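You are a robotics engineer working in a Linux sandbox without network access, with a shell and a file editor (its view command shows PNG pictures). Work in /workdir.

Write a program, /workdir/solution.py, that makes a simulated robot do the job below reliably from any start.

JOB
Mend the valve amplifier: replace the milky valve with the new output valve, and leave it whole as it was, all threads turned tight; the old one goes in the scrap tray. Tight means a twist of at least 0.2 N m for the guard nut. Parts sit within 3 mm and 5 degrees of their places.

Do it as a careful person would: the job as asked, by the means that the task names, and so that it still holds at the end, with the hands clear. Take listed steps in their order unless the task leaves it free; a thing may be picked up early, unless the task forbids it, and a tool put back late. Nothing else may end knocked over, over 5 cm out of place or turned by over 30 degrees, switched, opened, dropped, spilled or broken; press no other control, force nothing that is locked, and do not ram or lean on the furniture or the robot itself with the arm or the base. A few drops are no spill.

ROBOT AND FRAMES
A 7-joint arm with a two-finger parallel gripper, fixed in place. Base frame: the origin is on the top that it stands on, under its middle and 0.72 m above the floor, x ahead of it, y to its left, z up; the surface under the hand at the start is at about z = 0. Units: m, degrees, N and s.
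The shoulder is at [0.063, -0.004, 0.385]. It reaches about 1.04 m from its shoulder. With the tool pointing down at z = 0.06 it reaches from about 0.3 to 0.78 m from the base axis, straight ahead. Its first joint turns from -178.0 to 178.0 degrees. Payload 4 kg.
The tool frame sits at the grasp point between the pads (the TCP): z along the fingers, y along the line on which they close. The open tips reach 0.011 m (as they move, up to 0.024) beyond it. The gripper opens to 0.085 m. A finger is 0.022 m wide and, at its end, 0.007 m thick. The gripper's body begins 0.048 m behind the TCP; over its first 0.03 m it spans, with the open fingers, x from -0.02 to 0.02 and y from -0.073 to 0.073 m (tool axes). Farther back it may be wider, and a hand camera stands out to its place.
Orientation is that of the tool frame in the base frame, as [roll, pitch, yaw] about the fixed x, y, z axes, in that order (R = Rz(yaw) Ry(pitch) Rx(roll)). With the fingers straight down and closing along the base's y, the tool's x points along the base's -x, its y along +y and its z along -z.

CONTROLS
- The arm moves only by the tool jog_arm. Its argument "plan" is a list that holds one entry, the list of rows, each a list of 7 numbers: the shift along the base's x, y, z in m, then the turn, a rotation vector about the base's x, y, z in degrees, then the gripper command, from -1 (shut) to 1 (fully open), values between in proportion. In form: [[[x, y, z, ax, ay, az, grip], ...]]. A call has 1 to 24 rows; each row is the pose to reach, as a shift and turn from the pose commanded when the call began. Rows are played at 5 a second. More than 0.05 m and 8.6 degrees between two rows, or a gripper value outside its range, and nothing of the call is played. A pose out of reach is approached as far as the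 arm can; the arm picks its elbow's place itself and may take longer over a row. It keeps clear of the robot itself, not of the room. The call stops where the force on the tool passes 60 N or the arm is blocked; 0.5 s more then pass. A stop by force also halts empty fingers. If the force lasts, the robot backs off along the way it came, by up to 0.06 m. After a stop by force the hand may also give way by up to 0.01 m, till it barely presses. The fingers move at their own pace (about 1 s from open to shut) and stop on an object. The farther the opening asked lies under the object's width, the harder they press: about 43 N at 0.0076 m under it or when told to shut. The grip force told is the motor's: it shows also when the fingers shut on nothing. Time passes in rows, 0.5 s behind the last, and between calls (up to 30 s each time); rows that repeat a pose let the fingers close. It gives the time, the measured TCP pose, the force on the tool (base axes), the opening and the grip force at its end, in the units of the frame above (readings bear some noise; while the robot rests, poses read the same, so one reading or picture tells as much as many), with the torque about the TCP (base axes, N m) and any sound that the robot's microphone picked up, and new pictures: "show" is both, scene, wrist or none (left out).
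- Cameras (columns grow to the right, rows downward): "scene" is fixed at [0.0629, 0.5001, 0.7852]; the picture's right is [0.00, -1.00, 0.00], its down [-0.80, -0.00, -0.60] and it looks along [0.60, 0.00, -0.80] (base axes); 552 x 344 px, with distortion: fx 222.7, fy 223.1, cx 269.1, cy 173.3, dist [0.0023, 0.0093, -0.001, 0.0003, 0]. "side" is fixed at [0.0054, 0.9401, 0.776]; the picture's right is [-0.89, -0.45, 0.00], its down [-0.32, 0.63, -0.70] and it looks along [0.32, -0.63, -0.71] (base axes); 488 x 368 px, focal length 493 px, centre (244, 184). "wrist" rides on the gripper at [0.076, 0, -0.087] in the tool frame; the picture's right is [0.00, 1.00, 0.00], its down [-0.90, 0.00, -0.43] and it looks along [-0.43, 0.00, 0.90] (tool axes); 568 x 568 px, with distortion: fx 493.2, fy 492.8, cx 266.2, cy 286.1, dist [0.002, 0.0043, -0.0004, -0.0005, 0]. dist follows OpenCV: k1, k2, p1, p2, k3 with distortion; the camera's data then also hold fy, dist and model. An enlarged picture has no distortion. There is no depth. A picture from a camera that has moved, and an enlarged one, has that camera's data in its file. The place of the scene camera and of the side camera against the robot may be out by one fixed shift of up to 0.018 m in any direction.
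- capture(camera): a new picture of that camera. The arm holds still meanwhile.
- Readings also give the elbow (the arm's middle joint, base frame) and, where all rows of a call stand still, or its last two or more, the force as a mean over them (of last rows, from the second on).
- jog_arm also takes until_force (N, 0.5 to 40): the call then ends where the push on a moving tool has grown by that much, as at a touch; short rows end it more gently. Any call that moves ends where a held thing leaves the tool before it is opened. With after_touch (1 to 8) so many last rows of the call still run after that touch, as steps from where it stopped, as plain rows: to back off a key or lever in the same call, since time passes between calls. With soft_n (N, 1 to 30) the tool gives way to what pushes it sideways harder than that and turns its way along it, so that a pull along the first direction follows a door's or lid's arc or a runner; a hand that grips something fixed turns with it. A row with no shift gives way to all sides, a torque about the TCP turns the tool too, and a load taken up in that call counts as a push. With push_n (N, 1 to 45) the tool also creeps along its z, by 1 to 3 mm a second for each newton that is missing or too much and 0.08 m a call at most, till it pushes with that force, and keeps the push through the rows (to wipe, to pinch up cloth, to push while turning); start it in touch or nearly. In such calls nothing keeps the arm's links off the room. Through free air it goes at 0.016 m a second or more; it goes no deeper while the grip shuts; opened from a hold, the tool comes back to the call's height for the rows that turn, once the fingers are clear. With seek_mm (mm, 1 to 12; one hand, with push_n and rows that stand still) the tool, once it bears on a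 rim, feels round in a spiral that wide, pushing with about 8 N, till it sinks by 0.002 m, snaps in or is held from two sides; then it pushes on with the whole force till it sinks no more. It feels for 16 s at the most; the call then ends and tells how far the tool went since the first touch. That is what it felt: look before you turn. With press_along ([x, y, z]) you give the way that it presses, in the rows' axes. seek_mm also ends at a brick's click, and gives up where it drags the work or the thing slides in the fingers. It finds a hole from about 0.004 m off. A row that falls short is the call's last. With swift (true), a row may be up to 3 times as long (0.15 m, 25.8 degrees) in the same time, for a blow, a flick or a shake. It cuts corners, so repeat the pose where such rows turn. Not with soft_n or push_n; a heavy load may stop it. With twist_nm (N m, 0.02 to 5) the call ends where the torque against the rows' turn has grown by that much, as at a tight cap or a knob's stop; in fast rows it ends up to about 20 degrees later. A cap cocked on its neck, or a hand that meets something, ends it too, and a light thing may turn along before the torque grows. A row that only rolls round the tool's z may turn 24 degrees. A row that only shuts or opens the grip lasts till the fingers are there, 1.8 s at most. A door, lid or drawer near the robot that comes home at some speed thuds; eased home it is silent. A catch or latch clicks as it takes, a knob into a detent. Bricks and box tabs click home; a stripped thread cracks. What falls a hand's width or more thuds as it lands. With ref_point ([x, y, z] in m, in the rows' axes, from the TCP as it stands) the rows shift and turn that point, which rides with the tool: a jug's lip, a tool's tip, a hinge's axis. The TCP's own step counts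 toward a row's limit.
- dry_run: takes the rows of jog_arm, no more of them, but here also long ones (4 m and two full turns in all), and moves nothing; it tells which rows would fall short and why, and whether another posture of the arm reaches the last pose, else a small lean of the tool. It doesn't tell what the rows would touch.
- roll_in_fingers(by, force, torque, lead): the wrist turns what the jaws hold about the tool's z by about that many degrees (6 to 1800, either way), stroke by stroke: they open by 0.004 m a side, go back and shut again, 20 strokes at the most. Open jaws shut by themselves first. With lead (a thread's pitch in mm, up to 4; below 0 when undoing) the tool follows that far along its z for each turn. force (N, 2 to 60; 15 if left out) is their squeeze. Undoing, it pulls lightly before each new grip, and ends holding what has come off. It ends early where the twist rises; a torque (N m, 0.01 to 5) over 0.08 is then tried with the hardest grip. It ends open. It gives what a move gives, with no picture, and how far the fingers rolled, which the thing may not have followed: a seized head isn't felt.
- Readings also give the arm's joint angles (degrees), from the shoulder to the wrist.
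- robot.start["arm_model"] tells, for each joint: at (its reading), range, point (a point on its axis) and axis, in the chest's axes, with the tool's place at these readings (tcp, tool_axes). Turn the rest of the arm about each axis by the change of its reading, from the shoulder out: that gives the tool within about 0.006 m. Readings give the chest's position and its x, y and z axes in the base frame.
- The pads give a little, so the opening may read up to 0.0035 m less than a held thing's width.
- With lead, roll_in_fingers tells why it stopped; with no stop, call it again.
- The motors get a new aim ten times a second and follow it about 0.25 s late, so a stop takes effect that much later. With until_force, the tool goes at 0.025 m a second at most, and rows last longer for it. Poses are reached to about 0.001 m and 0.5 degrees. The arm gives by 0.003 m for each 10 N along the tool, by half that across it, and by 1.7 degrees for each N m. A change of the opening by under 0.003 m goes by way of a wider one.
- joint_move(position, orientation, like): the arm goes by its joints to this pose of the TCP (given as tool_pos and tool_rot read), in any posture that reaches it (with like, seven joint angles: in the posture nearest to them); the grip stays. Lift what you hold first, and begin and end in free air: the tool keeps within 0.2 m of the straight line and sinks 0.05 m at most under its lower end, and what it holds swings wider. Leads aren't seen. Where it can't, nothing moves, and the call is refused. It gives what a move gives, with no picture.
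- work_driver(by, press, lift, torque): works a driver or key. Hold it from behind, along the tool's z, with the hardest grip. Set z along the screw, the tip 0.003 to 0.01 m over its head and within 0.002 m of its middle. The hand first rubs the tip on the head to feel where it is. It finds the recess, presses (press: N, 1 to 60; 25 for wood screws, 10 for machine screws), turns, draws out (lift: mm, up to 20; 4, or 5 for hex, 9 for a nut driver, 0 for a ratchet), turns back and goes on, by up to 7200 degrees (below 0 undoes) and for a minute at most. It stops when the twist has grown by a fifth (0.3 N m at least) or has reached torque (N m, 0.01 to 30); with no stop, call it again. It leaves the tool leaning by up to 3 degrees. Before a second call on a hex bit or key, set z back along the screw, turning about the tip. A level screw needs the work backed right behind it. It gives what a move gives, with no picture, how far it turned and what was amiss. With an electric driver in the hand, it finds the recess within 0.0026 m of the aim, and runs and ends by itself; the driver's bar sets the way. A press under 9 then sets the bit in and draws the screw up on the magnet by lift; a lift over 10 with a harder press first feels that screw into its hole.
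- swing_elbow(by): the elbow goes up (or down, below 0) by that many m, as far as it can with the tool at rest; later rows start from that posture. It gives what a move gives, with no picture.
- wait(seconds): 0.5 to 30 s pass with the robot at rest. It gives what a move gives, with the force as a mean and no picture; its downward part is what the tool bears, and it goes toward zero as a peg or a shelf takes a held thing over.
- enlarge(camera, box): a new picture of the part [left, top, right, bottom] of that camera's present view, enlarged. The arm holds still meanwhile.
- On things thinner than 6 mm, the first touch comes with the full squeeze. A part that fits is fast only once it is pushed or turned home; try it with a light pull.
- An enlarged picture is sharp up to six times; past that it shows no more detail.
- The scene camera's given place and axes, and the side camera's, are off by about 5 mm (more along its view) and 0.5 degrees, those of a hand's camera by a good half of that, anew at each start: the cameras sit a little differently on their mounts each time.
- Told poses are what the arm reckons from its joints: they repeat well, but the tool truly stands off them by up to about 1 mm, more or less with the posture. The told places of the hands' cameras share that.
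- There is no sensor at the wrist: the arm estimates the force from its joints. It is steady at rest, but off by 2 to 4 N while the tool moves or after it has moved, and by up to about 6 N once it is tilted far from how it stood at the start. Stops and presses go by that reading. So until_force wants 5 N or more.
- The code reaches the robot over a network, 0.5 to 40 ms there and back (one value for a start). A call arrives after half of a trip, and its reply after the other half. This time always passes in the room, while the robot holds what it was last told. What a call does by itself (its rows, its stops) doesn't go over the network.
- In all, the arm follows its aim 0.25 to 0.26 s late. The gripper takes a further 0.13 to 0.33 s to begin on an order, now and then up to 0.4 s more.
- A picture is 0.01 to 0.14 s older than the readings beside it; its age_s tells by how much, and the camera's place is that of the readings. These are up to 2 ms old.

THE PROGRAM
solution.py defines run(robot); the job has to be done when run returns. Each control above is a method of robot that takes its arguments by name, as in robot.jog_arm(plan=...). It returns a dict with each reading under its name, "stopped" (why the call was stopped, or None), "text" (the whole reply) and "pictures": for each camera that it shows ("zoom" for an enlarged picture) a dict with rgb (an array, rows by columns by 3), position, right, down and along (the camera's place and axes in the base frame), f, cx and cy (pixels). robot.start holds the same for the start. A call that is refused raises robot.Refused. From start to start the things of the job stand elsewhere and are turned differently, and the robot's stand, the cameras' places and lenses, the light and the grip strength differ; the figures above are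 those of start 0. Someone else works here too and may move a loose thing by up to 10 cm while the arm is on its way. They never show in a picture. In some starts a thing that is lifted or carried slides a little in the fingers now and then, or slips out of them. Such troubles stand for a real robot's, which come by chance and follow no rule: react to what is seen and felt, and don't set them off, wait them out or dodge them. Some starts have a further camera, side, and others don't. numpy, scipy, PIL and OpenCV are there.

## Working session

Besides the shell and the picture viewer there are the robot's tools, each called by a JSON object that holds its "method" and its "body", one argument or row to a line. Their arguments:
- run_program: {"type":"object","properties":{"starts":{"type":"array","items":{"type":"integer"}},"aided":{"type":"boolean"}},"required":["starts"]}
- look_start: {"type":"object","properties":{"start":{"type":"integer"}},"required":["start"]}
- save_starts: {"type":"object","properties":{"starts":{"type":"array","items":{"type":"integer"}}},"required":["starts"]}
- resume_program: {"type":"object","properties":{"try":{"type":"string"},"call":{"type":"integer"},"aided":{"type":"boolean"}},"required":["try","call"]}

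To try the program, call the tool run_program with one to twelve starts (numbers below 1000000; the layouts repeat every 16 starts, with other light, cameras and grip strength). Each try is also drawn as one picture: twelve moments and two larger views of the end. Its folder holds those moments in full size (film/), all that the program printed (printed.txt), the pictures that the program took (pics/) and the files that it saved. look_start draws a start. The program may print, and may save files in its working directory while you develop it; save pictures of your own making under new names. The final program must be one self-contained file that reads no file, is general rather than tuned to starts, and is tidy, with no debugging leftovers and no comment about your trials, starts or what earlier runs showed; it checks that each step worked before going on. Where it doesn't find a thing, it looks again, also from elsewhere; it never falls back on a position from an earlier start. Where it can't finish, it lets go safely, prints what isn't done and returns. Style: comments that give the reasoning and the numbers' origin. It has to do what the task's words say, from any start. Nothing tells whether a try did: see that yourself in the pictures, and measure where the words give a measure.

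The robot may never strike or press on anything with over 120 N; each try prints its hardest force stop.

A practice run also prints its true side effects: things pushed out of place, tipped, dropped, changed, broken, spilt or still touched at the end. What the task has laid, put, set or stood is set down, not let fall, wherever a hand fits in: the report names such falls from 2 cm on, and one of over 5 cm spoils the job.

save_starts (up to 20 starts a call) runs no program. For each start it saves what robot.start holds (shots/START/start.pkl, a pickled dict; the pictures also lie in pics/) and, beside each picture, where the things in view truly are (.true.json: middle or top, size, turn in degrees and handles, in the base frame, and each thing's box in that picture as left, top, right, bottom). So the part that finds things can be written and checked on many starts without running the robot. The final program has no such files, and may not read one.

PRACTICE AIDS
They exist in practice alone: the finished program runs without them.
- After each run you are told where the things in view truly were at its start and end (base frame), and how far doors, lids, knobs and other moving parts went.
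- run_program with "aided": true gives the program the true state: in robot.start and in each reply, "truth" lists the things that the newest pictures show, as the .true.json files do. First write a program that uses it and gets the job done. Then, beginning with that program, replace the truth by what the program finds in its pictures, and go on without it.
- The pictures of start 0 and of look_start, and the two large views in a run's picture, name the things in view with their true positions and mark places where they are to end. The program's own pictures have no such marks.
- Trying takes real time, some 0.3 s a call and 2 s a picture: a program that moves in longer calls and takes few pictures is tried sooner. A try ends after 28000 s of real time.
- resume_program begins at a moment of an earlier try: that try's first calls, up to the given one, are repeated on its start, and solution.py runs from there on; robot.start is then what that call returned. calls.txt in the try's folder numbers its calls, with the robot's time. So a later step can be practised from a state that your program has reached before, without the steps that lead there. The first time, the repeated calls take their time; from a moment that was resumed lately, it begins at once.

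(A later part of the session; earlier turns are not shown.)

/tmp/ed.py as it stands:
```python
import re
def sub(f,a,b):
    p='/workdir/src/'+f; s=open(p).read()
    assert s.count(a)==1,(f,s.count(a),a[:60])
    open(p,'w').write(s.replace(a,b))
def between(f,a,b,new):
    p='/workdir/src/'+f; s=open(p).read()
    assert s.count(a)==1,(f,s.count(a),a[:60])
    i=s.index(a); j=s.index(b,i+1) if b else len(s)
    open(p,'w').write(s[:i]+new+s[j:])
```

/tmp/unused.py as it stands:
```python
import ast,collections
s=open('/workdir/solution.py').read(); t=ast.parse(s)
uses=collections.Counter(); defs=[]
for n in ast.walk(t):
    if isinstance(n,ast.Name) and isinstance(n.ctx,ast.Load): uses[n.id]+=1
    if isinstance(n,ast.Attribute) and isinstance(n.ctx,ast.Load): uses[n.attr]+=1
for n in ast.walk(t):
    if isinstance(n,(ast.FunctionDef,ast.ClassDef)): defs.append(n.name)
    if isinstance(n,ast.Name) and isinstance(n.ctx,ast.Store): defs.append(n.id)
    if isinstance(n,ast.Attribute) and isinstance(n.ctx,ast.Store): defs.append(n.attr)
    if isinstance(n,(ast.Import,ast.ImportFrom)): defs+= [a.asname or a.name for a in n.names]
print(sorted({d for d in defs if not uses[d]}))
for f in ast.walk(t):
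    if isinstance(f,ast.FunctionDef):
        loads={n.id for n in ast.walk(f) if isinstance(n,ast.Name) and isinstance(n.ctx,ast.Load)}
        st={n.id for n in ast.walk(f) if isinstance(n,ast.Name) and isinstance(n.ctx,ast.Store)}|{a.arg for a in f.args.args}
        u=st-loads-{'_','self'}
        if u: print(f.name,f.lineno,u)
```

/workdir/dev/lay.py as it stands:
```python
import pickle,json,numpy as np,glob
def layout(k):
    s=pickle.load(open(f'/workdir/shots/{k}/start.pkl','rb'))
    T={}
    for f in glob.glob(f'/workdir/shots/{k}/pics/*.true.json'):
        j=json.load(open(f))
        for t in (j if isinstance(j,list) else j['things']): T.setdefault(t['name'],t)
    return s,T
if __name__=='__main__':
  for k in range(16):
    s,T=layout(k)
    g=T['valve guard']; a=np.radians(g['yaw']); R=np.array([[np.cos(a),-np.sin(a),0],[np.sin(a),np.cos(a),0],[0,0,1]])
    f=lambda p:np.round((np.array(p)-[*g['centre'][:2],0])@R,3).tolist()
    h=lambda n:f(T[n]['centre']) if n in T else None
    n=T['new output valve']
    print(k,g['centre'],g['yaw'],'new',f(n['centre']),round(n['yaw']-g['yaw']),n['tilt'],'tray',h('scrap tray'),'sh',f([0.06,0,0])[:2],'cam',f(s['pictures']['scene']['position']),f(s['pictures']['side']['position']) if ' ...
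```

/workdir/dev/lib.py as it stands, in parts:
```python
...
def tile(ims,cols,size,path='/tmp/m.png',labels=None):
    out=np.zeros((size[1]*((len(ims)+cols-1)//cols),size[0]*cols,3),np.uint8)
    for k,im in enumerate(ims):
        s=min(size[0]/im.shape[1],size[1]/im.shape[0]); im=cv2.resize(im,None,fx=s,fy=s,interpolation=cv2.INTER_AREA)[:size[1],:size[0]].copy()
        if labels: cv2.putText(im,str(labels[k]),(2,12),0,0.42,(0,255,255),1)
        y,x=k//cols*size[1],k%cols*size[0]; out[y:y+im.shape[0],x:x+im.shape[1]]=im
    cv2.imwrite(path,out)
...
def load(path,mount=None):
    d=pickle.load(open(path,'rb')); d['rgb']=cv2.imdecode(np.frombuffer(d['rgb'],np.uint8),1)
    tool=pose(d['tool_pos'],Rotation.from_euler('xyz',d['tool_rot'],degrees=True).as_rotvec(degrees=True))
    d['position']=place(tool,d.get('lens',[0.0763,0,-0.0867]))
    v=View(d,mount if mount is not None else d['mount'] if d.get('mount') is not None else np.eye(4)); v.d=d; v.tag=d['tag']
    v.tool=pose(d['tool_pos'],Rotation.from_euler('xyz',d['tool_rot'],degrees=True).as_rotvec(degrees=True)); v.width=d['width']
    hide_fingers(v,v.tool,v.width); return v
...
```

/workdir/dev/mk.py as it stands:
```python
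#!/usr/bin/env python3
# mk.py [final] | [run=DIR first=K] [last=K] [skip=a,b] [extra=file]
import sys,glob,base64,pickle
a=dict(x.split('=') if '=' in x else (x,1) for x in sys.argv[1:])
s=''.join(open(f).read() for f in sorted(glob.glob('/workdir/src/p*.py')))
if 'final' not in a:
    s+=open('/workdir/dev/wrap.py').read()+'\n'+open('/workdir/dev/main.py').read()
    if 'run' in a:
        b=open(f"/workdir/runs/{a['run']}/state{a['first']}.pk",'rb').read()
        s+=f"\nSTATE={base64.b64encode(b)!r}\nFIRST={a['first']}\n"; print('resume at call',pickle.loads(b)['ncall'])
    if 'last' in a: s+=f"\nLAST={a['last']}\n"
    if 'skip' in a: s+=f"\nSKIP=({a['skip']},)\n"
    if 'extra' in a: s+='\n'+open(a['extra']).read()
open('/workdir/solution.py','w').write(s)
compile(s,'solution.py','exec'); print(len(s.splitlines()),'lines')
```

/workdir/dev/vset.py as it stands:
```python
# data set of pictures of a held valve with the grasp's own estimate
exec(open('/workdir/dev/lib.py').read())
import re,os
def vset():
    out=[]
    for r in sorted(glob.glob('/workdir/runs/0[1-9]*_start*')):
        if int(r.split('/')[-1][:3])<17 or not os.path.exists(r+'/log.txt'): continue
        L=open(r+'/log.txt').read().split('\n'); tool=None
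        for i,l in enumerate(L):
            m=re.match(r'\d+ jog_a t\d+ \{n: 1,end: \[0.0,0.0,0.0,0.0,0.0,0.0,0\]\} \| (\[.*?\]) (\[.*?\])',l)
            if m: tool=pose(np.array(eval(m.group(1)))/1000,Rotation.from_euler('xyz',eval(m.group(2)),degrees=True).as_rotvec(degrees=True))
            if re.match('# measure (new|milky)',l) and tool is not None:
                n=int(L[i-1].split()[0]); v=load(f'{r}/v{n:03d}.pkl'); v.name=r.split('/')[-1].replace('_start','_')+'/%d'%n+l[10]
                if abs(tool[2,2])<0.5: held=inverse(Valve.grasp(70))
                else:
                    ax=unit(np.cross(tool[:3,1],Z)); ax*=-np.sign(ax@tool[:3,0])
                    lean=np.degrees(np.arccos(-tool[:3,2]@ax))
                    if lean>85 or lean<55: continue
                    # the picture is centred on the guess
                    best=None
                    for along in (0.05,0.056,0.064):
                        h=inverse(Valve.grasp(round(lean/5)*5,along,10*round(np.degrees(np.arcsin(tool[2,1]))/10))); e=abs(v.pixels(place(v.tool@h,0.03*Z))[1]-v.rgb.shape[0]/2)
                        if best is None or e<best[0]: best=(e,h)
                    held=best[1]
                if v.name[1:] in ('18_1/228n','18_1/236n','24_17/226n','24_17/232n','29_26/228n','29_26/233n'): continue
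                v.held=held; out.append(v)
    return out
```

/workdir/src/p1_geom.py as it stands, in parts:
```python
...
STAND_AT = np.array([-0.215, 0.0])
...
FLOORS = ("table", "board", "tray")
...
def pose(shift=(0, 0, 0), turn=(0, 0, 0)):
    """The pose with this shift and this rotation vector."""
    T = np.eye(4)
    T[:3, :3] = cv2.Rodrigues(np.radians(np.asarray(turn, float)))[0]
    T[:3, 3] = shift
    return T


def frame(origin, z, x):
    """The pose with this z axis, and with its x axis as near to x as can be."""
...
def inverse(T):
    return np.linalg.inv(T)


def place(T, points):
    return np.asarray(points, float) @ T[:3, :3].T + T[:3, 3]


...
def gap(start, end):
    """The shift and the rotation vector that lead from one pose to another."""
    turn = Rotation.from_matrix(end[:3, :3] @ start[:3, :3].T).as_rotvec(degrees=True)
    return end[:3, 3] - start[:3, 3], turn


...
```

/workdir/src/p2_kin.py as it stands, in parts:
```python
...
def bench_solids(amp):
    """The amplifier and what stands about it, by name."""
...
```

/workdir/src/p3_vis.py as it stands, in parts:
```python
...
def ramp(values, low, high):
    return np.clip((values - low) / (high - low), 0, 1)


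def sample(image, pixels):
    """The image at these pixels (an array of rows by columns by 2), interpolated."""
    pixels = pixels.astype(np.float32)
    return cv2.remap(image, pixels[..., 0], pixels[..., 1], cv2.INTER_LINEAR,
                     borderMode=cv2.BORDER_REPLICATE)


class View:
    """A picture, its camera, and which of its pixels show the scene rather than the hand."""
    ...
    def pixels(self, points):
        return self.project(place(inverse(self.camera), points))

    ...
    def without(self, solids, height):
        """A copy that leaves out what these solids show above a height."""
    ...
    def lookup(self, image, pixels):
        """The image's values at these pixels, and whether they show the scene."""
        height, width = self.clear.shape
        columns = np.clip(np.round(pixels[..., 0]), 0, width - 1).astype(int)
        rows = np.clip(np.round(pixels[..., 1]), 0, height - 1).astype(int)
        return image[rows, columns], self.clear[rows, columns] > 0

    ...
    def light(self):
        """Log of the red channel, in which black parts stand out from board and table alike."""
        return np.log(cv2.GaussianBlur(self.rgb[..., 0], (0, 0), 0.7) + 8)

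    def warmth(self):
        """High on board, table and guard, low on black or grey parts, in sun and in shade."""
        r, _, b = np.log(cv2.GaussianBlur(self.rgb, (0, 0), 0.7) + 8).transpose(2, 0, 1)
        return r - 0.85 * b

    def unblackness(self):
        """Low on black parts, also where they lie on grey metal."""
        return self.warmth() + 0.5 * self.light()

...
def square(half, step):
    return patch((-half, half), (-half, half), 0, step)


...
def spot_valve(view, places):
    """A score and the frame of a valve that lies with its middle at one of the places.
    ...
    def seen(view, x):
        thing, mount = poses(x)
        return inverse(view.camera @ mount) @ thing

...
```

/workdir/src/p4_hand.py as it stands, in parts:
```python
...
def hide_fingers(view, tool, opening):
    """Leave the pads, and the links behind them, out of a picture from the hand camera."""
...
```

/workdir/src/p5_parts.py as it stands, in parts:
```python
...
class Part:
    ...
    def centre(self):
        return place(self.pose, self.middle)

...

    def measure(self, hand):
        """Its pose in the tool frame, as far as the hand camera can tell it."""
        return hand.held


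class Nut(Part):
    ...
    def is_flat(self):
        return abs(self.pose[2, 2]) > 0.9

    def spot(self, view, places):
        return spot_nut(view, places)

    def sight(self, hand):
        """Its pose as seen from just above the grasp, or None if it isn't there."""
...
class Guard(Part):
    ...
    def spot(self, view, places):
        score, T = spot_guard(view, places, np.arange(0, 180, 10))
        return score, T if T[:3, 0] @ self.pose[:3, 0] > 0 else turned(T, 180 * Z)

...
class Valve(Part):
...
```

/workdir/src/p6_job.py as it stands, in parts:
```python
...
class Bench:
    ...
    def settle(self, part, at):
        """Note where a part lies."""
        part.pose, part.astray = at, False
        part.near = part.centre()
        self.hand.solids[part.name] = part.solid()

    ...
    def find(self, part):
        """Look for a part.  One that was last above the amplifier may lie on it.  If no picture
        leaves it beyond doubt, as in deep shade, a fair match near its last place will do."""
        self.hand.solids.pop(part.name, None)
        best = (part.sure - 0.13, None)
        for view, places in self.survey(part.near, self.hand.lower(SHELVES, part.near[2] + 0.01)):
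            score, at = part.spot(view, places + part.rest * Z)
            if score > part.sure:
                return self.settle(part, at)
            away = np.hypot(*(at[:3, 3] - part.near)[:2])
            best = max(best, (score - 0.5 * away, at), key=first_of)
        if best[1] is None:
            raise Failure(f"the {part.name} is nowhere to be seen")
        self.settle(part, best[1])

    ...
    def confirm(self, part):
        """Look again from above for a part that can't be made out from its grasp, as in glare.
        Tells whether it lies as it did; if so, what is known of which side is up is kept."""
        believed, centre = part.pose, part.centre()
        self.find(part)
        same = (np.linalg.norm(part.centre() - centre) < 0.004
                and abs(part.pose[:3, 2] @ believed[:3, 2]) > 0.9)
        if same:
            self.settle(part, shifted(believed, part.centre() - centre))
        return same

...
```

```bash
cd /workdir && cat > dev/vl.py <<'EOF'
# pictures of a lying valve, from the final build's pics
exec(open('/workdir/dev/lib.py').read())
def pic(path,width=0.085):
    d=json.load(open(path+'.json')); d['rgb']=cv2.imread(path+'.png')[...,::-1]
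    v=View(d); v.name=path.split('runs/')[1].replace('/pics',''); 
    lens=frame([0.0763,0,-0.0867],[-0.43,0,0.90],[0,1,0]); v.tool=v.camera@inverse(lens); hide_fingers(v,v.tool,width); return v
def ground(v,px,z):
    r=v.camera[:3,:3]@np.r_[(np.array(px)-v.centre)/v.focal,1]; e=v.camera[:3,3]; return e+r*(z-e[2])/r[2]
def rect(v,im,T,sc=3000):
    x,y=np.meshgrid(np.arange(-0.02,0.11,1/sc),np.arange(-0.03,0.03,1/sc))
    P=T[:3,3]+x[...,None]*T[:3,2]+y[...,None]*np.cross(Z,T[:3,2])
    return sample(im,v.pixels(P))
EOF
cat > /tmp/a.py <<'EOF'
exec(open('/workdir/dev/vl.py').read())
ims=[];lab=[]
for k,px,z,w in [('261_wrist',(295,280),0.0244,0.039),('266_wrist',(275,285),0.0244,.085),('291_wrist',(290,310),0.0154,0.039),('295_wrist',(275,280),0.0154,.085),('426_wrist',(260,275),0.0154,.085),('434_wrist',(275,290),0.0154,.039)]:
    v=pic('/workdir/runs/036_start37/pics/'+k,w); c=ground(v,px,z)
    s,T=spot_valve(v,c+square(0.03,0.006)); print(k,s,T[:3,3],T[:3,2])
    g=lambda m,lo,hi:cv2.cvtColor((255*ramp(m,lo,hi)).astype(np.uint8),cv2.COLOR_GRAY2BGR)
    W=rect(v,v.warmth(),T); L=rect(v,v.light(),T); U=rect(v,v.unblackness(),T)
    ims+=[np.clip(rect(v,v.rgb[...,::-1].copy(),T)*1.8,0,255).astype(np.uint8),g(W,W.min(),W.max()),g(L,L.min(),L.max()),g(U,U.min(),U.max())]; lab+=[k+' %.2f'%s,'warm %.2f %.2f'%(W.min(),W.max()),'light','unbl']
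tile(ims,4,(390,180),labels=lab)
EOF
python3 /tmp/a.py
```

```text
261_wrist 0.6296798395130411 [0.71 0.2  0.02] [-0.04  1.    0.  ]
266_wrist 0.6475526247283897 [0.71 0.2  0.02] [-0.02  1.    0.  ]
291_wrist 0.8142823282578675 [0.56 0.36 0.02] [0.17 0.98 0.  ]
295_wrist 0.8190159980021865 [0.56 0.36 0.02] [0.15 0.99 0.  ]
426_wrist 0.8059077060523923 [0.55 0.37 0.02] [0.1 1.  0. ]
434_wrist 0.7377033117890933 [0.55 0.37 0.02] [0.11 0.99 0.  ]
```

View /tmp/m.png

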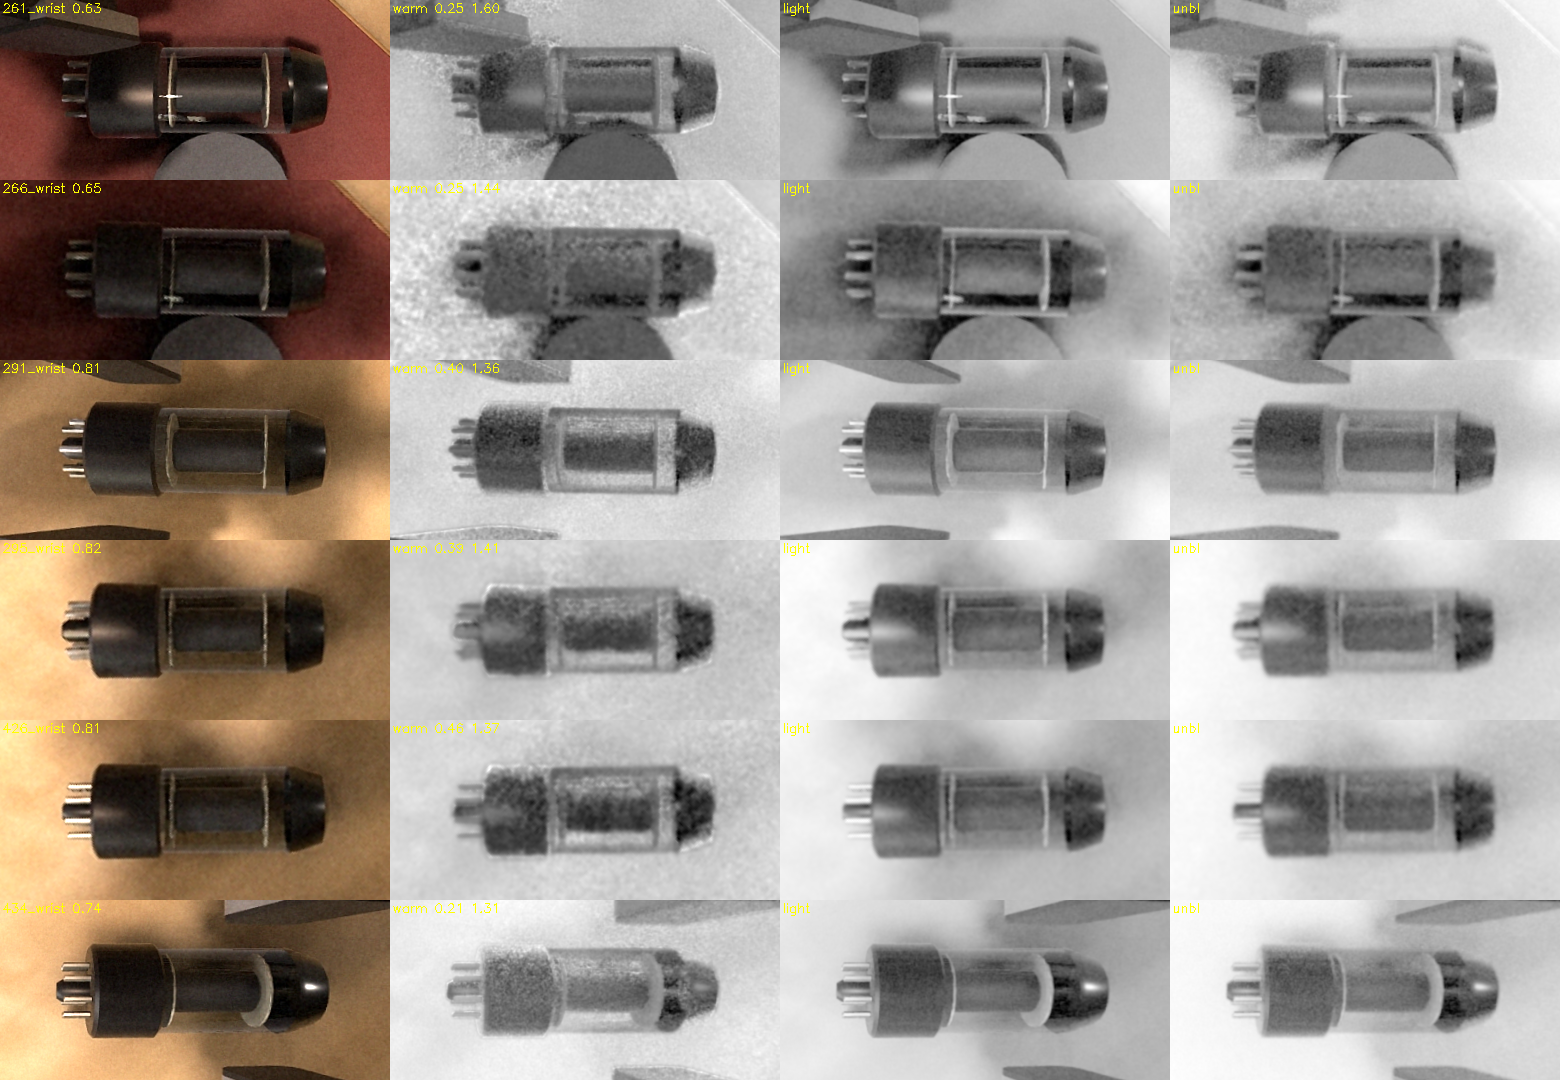

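```bash
cd /workdir && cat > /tmp/a.py <<'EOF'
exec(open('/workdir/dev/vl.py').read())
v=pic('/workdir/runs/036_start37/pics/026_wrist')
amp=pose((0.516,0.106,0),-135*Z); st=place(amp,(*STAND_AT,0.0244))
for r in (0.03,0.15):
    s,T=spot_valve(v,st+square(r,0.006)); print(r,s,place(T,Valve.middle),T[:3,2])
sol={**bench_solids(amp)}
w=v.without([s for n,s in sol.items() if s.top<0.3 and n not in FLOORS],0.009)
for r in (0.03,0.15):
    P=st+square(r,0.006); P=P[w.lookup(w.clear,w.pixels(P-0.0154*Z))[1]]
    s,T=spot_valve(w,P); print('masked',r,len(P),s,place(T,Valve.middle),T[:3,2])
im=np.clip(v.rgb[...,::-1]*1.6,0,255).astype(np.uint8); im2=im.copy(); im2[w.clear==0]//=3
n42=sorted(glob.glob('/workdir/runs/036_start42/pics/*.png')); print([f.split('/')[-1][:-4] for f in n42])
n46=sorted(glob.glob('/workdir/runs/036_start46/pics/*.png')); print([f.split('/')[-1][:-4] for f in n46])
tile([im,im2],2,(568,568))
EOF
python3 /tmp/a.py
```

```text
0.03 0.6338598751368738 [0.69 0.26 0.02] [0.88 0.48 0.  ]
0.15 0.6537489550255711 [0.71 0.24 0.02] [0.02 1.   0.  ]
masked 0.03 61 0.5544348534485698 [0.71 0.24 0.02] [-0.2  -0.98  0.  ]
masked 0.15 1846 0.6926790987955219 [0.71 0.24 0.02] [0.01 1.   0.  ]
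['000_scene', '000_side', '000_wrist', '005_wrist', '009_wrist', '013_wrist', '017_wrist', '024_wrist', '027_wrist', '192_wrist', '197_wrist', '202_wrist', '211_wrist', '217_wrist', '235_zoom', '250_wrist', '253_wrist', '262_wrist', '287_wrist', '292_zoom', '298_zoom', '312_wrist', '321_wrist', '327_wrist', '332_wrist', '336_zoom', '424_wrist', '429_zoom', '500_wrist']
['000_scene', '000_side', '000_wrist', '008_wrist', '012_wrist', '016_wrist', '020_wrist', '026_wrist', '030_wrist', '193_wrist', '197_wrist', '203_wrist', '215_wrist', '224_wrist', '242_zoom', '253_wrist', '256_wrist', '261_wrist', '267_wrist', '273_wrist', '278_zoom', '287_wrist', '302_wrist', '318_wrist', '322_wrist', '340_wrist', '345_zoom', '351_zoom', '364_wrist', '373_wrist', '379_wrist', '385_wrist', '390_zoom', '459_wrist', '464_zoom', '534_wrist']
```

View /tmp/m.png

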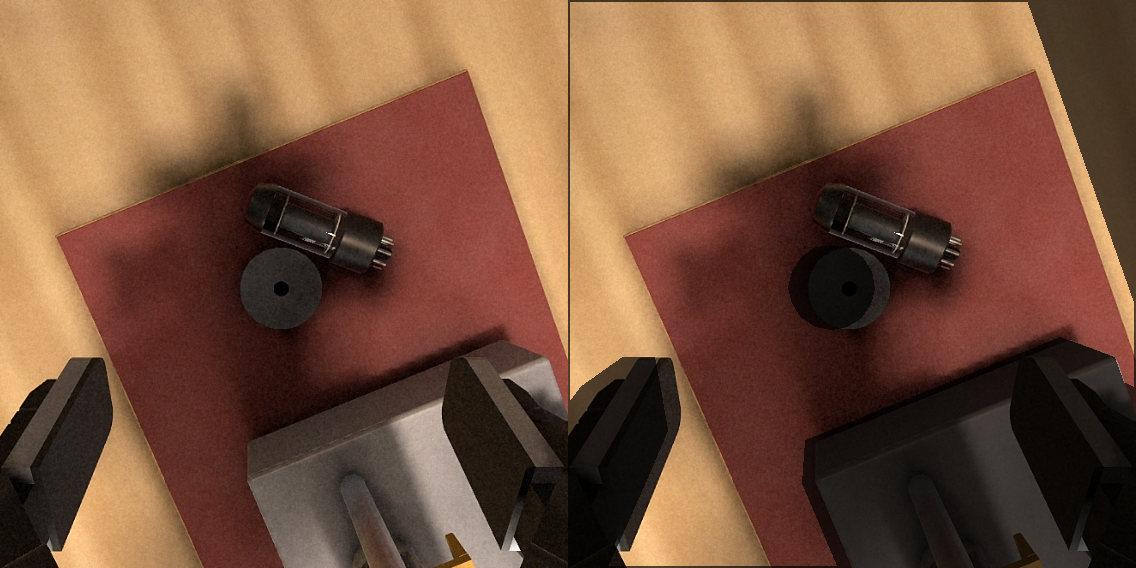

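```bash
cd /workdir && cp -r src /tmp/src_bak6 && cat > /tmp/t2.py <<'EOF'
import sys; sys.path.insert(0,'/tmp')
from ed import *
sub('p5_parts.py','''    def measure(self, hand):
        """Its pose in the tool frame, as far as the hand camera can tell it."""
''','''    def looks_turned_as(self, other):
        """Whether a picture of it would show it turned as in another pose."""
        return np.linalg.norm(gap(self.pose, other)[1]) < 10

    def measure(self, hand):
        """Its pose in the tool frame, as far as the hand camera can tell it."""
''')
sub('p5_parts.py','''        return abs(self.pose[2, 2]) > 0.9

''','''        return abs(self.pose[2, 2]) > 0.9

    def looks_turned_as(self, other):
        return abs(self.pose[:3, 2] @ other[:3, 2]) > 0.9

''')
sub('p6_job.py','''        Tells whether it lies as it did; if so, what is known of which side is up is kept."""
''','''        Tells whether it lies as it did; if so, what was known of its pose is kept, since a
        picture doesn't tell which side of a nut is up."""
''')
sub('p6_job.py','''        same = (np.linalg.norm(part.centre() - centre) < 0.004
                and abs(part.pose[:3, 2] @ believed[:3, 2]) > 0.9)
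''','''        same = np.linalg.norm(part.centre() - centre) < 0.004 and part.looks_turned_as(believed)
''')
sub('p6_job.py','''            if score > part.sure:
                return self.settle(part, at)
''','''            if score > part.sure:
                # One that lies just outside the places is matched askew, so look round the match.
                nearest = np.argmin(np.linalg.norm(places - place(at, part.middle), axis=1))
                around = places[nearest] + square(0.03, 0.006) + part.rest * Z
                return self.settle(part, max((score, at), part.spot(view, around), key=first_of)[1])
''')
EOF
python3 /tmp/t2.py; awk 'length>100 {print FILENAME":"FNR": "length}' src/*.py
cat > /tmp/m37.py <<'EOF'
exec(open('/workdir/dev/lib.py').read())
n=['42/pics/'+k for k in '024_wrist 287_wrist 292_zoom 298_zoom 312_wrist'.split()]+['46/pics/'+k for k in '026_wrist 261_wrist 267_wrist 273_wrist 278_zoom 287_wrist 302_wrist 318_wrist 322_wrist 340_wrist 345_zoom 351_zoom 364_wrist'.split()]
tile([cv2.imread(f'/workdir/runs/036_start{k}.png') for k in n],6,(260,260),labels=n)
EOF
python3 /tmp/m37.py
```

```text
(no output)
```

View /tmp/m.png

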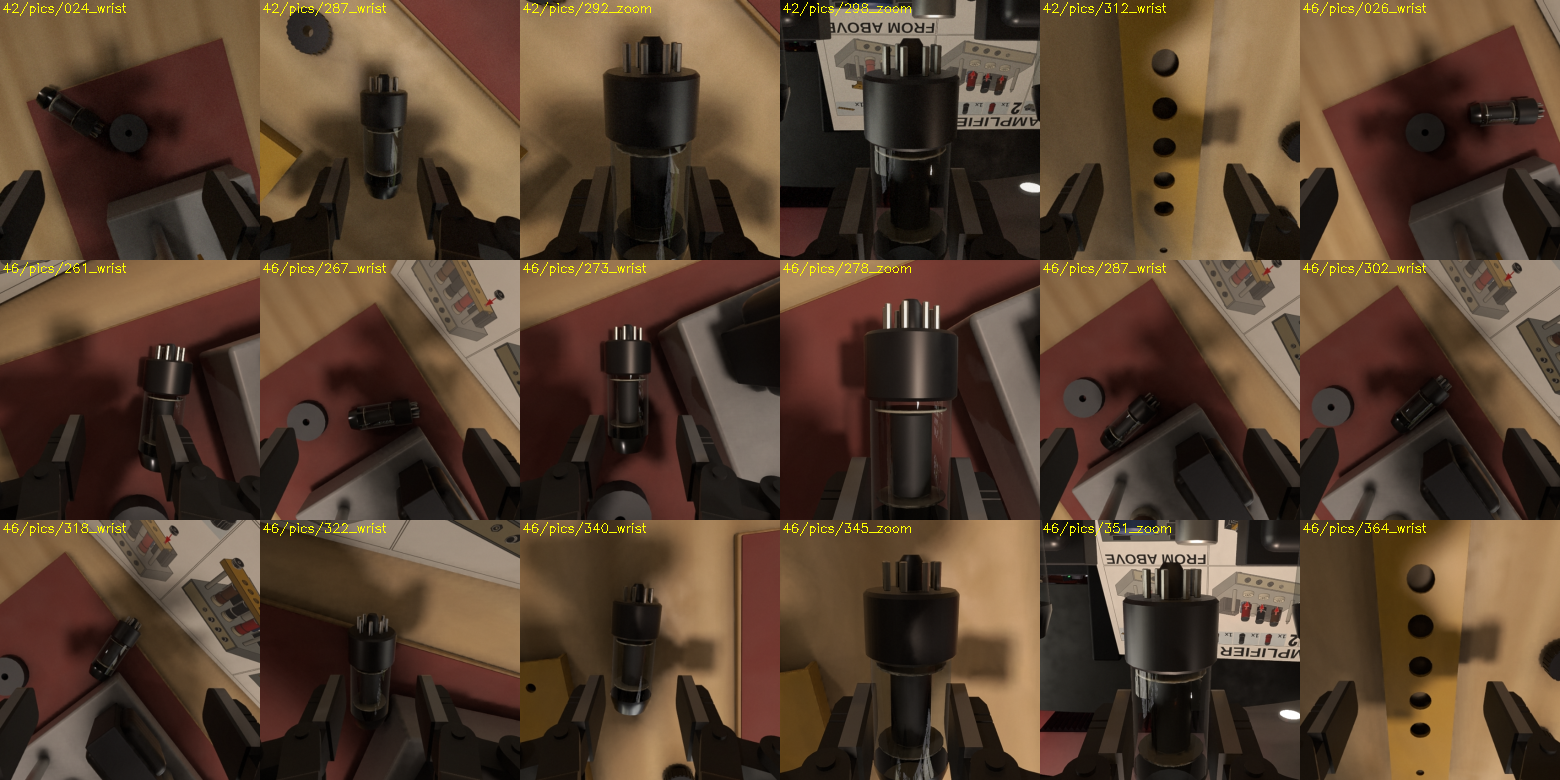

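```bash
cd /workdir && cat > /tmp/a.py <<'EOF'
exec(open('/workdir/dev/vl.py').read())
v=pic('/workdir/runs/036_start37/pics/026_wrist')
amp=pose((0.516,0.106,0),-135*Z); st=place(amp,(*STAND_AT,0.009))
w=v.without([s for n,s in bench_solids(amp).items() if s.top<0.3 and n not in FLOORS],0.009)
P=st+square(0.03,0.006); P=P[w.lookup(w.clear,w.pixels(P))[1]]
part=Valve('v',np.eye(4))
s,T=part.spot(w,P+part.rest*Z); print(s,place(T,part.middle),T[:3,2])
k=np.argmin(np.linalg.norm(P-place(T,part.middle),axis=1))
s,T=part.spot(w,P[k]+square(0.03,0.006)+part.rest*Z); print(s,place(T,part.middle),T[:3,2])
# margins between the two ends on every saved picture of a lying valve
import re,os
rows=[]
for r in sorted(glob.glob('/workdir/runs/0[23][0-9]_start*')):
    if not os.path.exists(r+'/log.txt'): continue
    L=open(r+'/log.txt').read().split('\n'); last=None; seen=set()
    for l in L:
        m=re.match(r'(\d+) capture (\w+)',l)
        if m: last=int(m.group(1))
        m=re.match(r'# spot (new|milky) valve (\S+)',l)
        if m and float(m.group(2))>0.55 and last not in seen:
            seen.add(last); rows.append((r,last,m.group(1),float(m.group(2))))
print(len(rows)); pickle.dump(rows,open('/tmp/vrows.pk','wb'))
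print(np.sort([r[3] for r in rows if r[2]=='new'])); print(np.sort([r[3] for r in rows if r[2]!='new']))
EOF
python3 /tmp/a.py
```

```text
0.5544348534485698 [0.71 0.24 0.02] [-0.2  -0.98  0.  ]
0.6926790987955219 [0.71 0.24 0.02] [0.01 1.   0.  ]
56
[0.66 0.66 0.67 0.72 0.72 0.72 0.73 0.75 0.77 0.78 0.79 0.79 0.8  0.81 0.81 0.82 0.83 0.83 0.83 0.84 0.84 0.85 0.85 0.85 0.85 0.85 0.85 0.85 0.85 0.85 0.86 0.87]
[0.77 0.78 0.78 0.78 0.78 0.79 0.79 0.79 0.8  0.8  0.8  0.81 0.81 0.81 0.81 0.81 0.82 0.82 0.82 0.82 0.82 0.82 0.82 0.82]
```

```bash
cd /workdir && cat > /tmp/a.py <<'EOF'
exec(open('/workdir/dev/vl.py').read())
rows=pickle.load(open('/tmp/vrows.pk','rb'))
import inspect
_search=search; calls=[]
def search(*a):
    o=_search(*a); calls.append(o); return o
ims=[];lab=[];out=[]
for r,n,kind,s0 in rows:
    v=load(f'{r}/v{n:03d}.pkl')
    best=None
    for z in ((0.0284,) if kind!='new' else (0.0244,0.0154)):
        c=ground(v,v.centre,z); calls.clear()
        s,T=spot_valve(v,c+square(0.11 if kind=='new' else 0.03,0.006))
        if best is None or s>best[0]: best=(s,T)
    calls.clear(); s,T=spot_valve(v,place(best[1],Valve.middle)+square(0.012,0.004))
    m=abs(calls[0][0]-calls[1][0]); out.append((m,s,kind))
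    ims.append(np.clip(rect(v,v.rgb[...,::-1].copy(),T,1500)*1.6,0,255).astype(np.uint8)); lab.append('%s %.2f d%.2f'%(r.split('/')[-1][1:].replace('start',''),s,m))
o=np.argsort([x[0] for x in out]); tile([ims[k] for k in o],8,(195,90),labels=[lab[k] for k in o])
print(np.sort([x[0] for x in out]))
EOF
time python3 /tmp/a.py
```

```text
[0.   0.01 0.01 0.01 0.02 0.02 0.02 0.02 0.02 0.02 0.02 0.03 0.03 0.03 0.03 0.03 0.03 0.03 0.04 0.04 0.04 0.04 0.05 0.05 0.05 0.05 0.05 0.06 0.06 0.07 0.07 0.07 0.08 0.08 0.08 0.08 0.08 0.09 0.09
 0.09 0.09 0.09 0.09 0.1  0.1  0.1  0.11 0.11 0.12 0.12 0.12 0.12 0.13 0.13 0.14 0.15]
real	1m34.327s
user	1m28.520s
sys	0m5.379s
```

View /tmp/m.png

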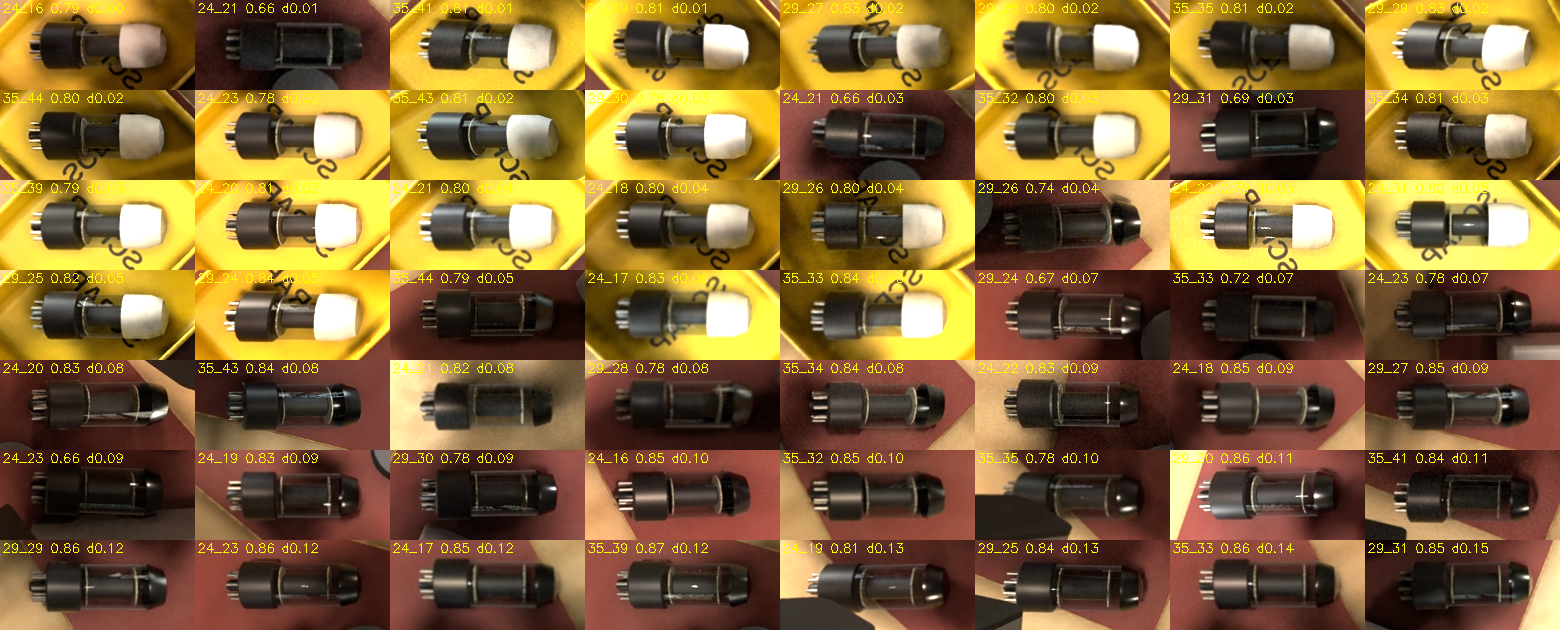

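```bash
cd /workdir && python3 dev/mk.py final && python3 /tmp/unused.py && md5sum solution.py && cp solution.py /tmp/final_v2.py
```

```text
1910 lines
['_', 'run']
lyings 1112 {'along'}
lyings 1131 {'outward', 'held'}
lyings 1168 {'held', 'along'}
0e89d000b4c1935f34e73183f35359b3  solution.py
```

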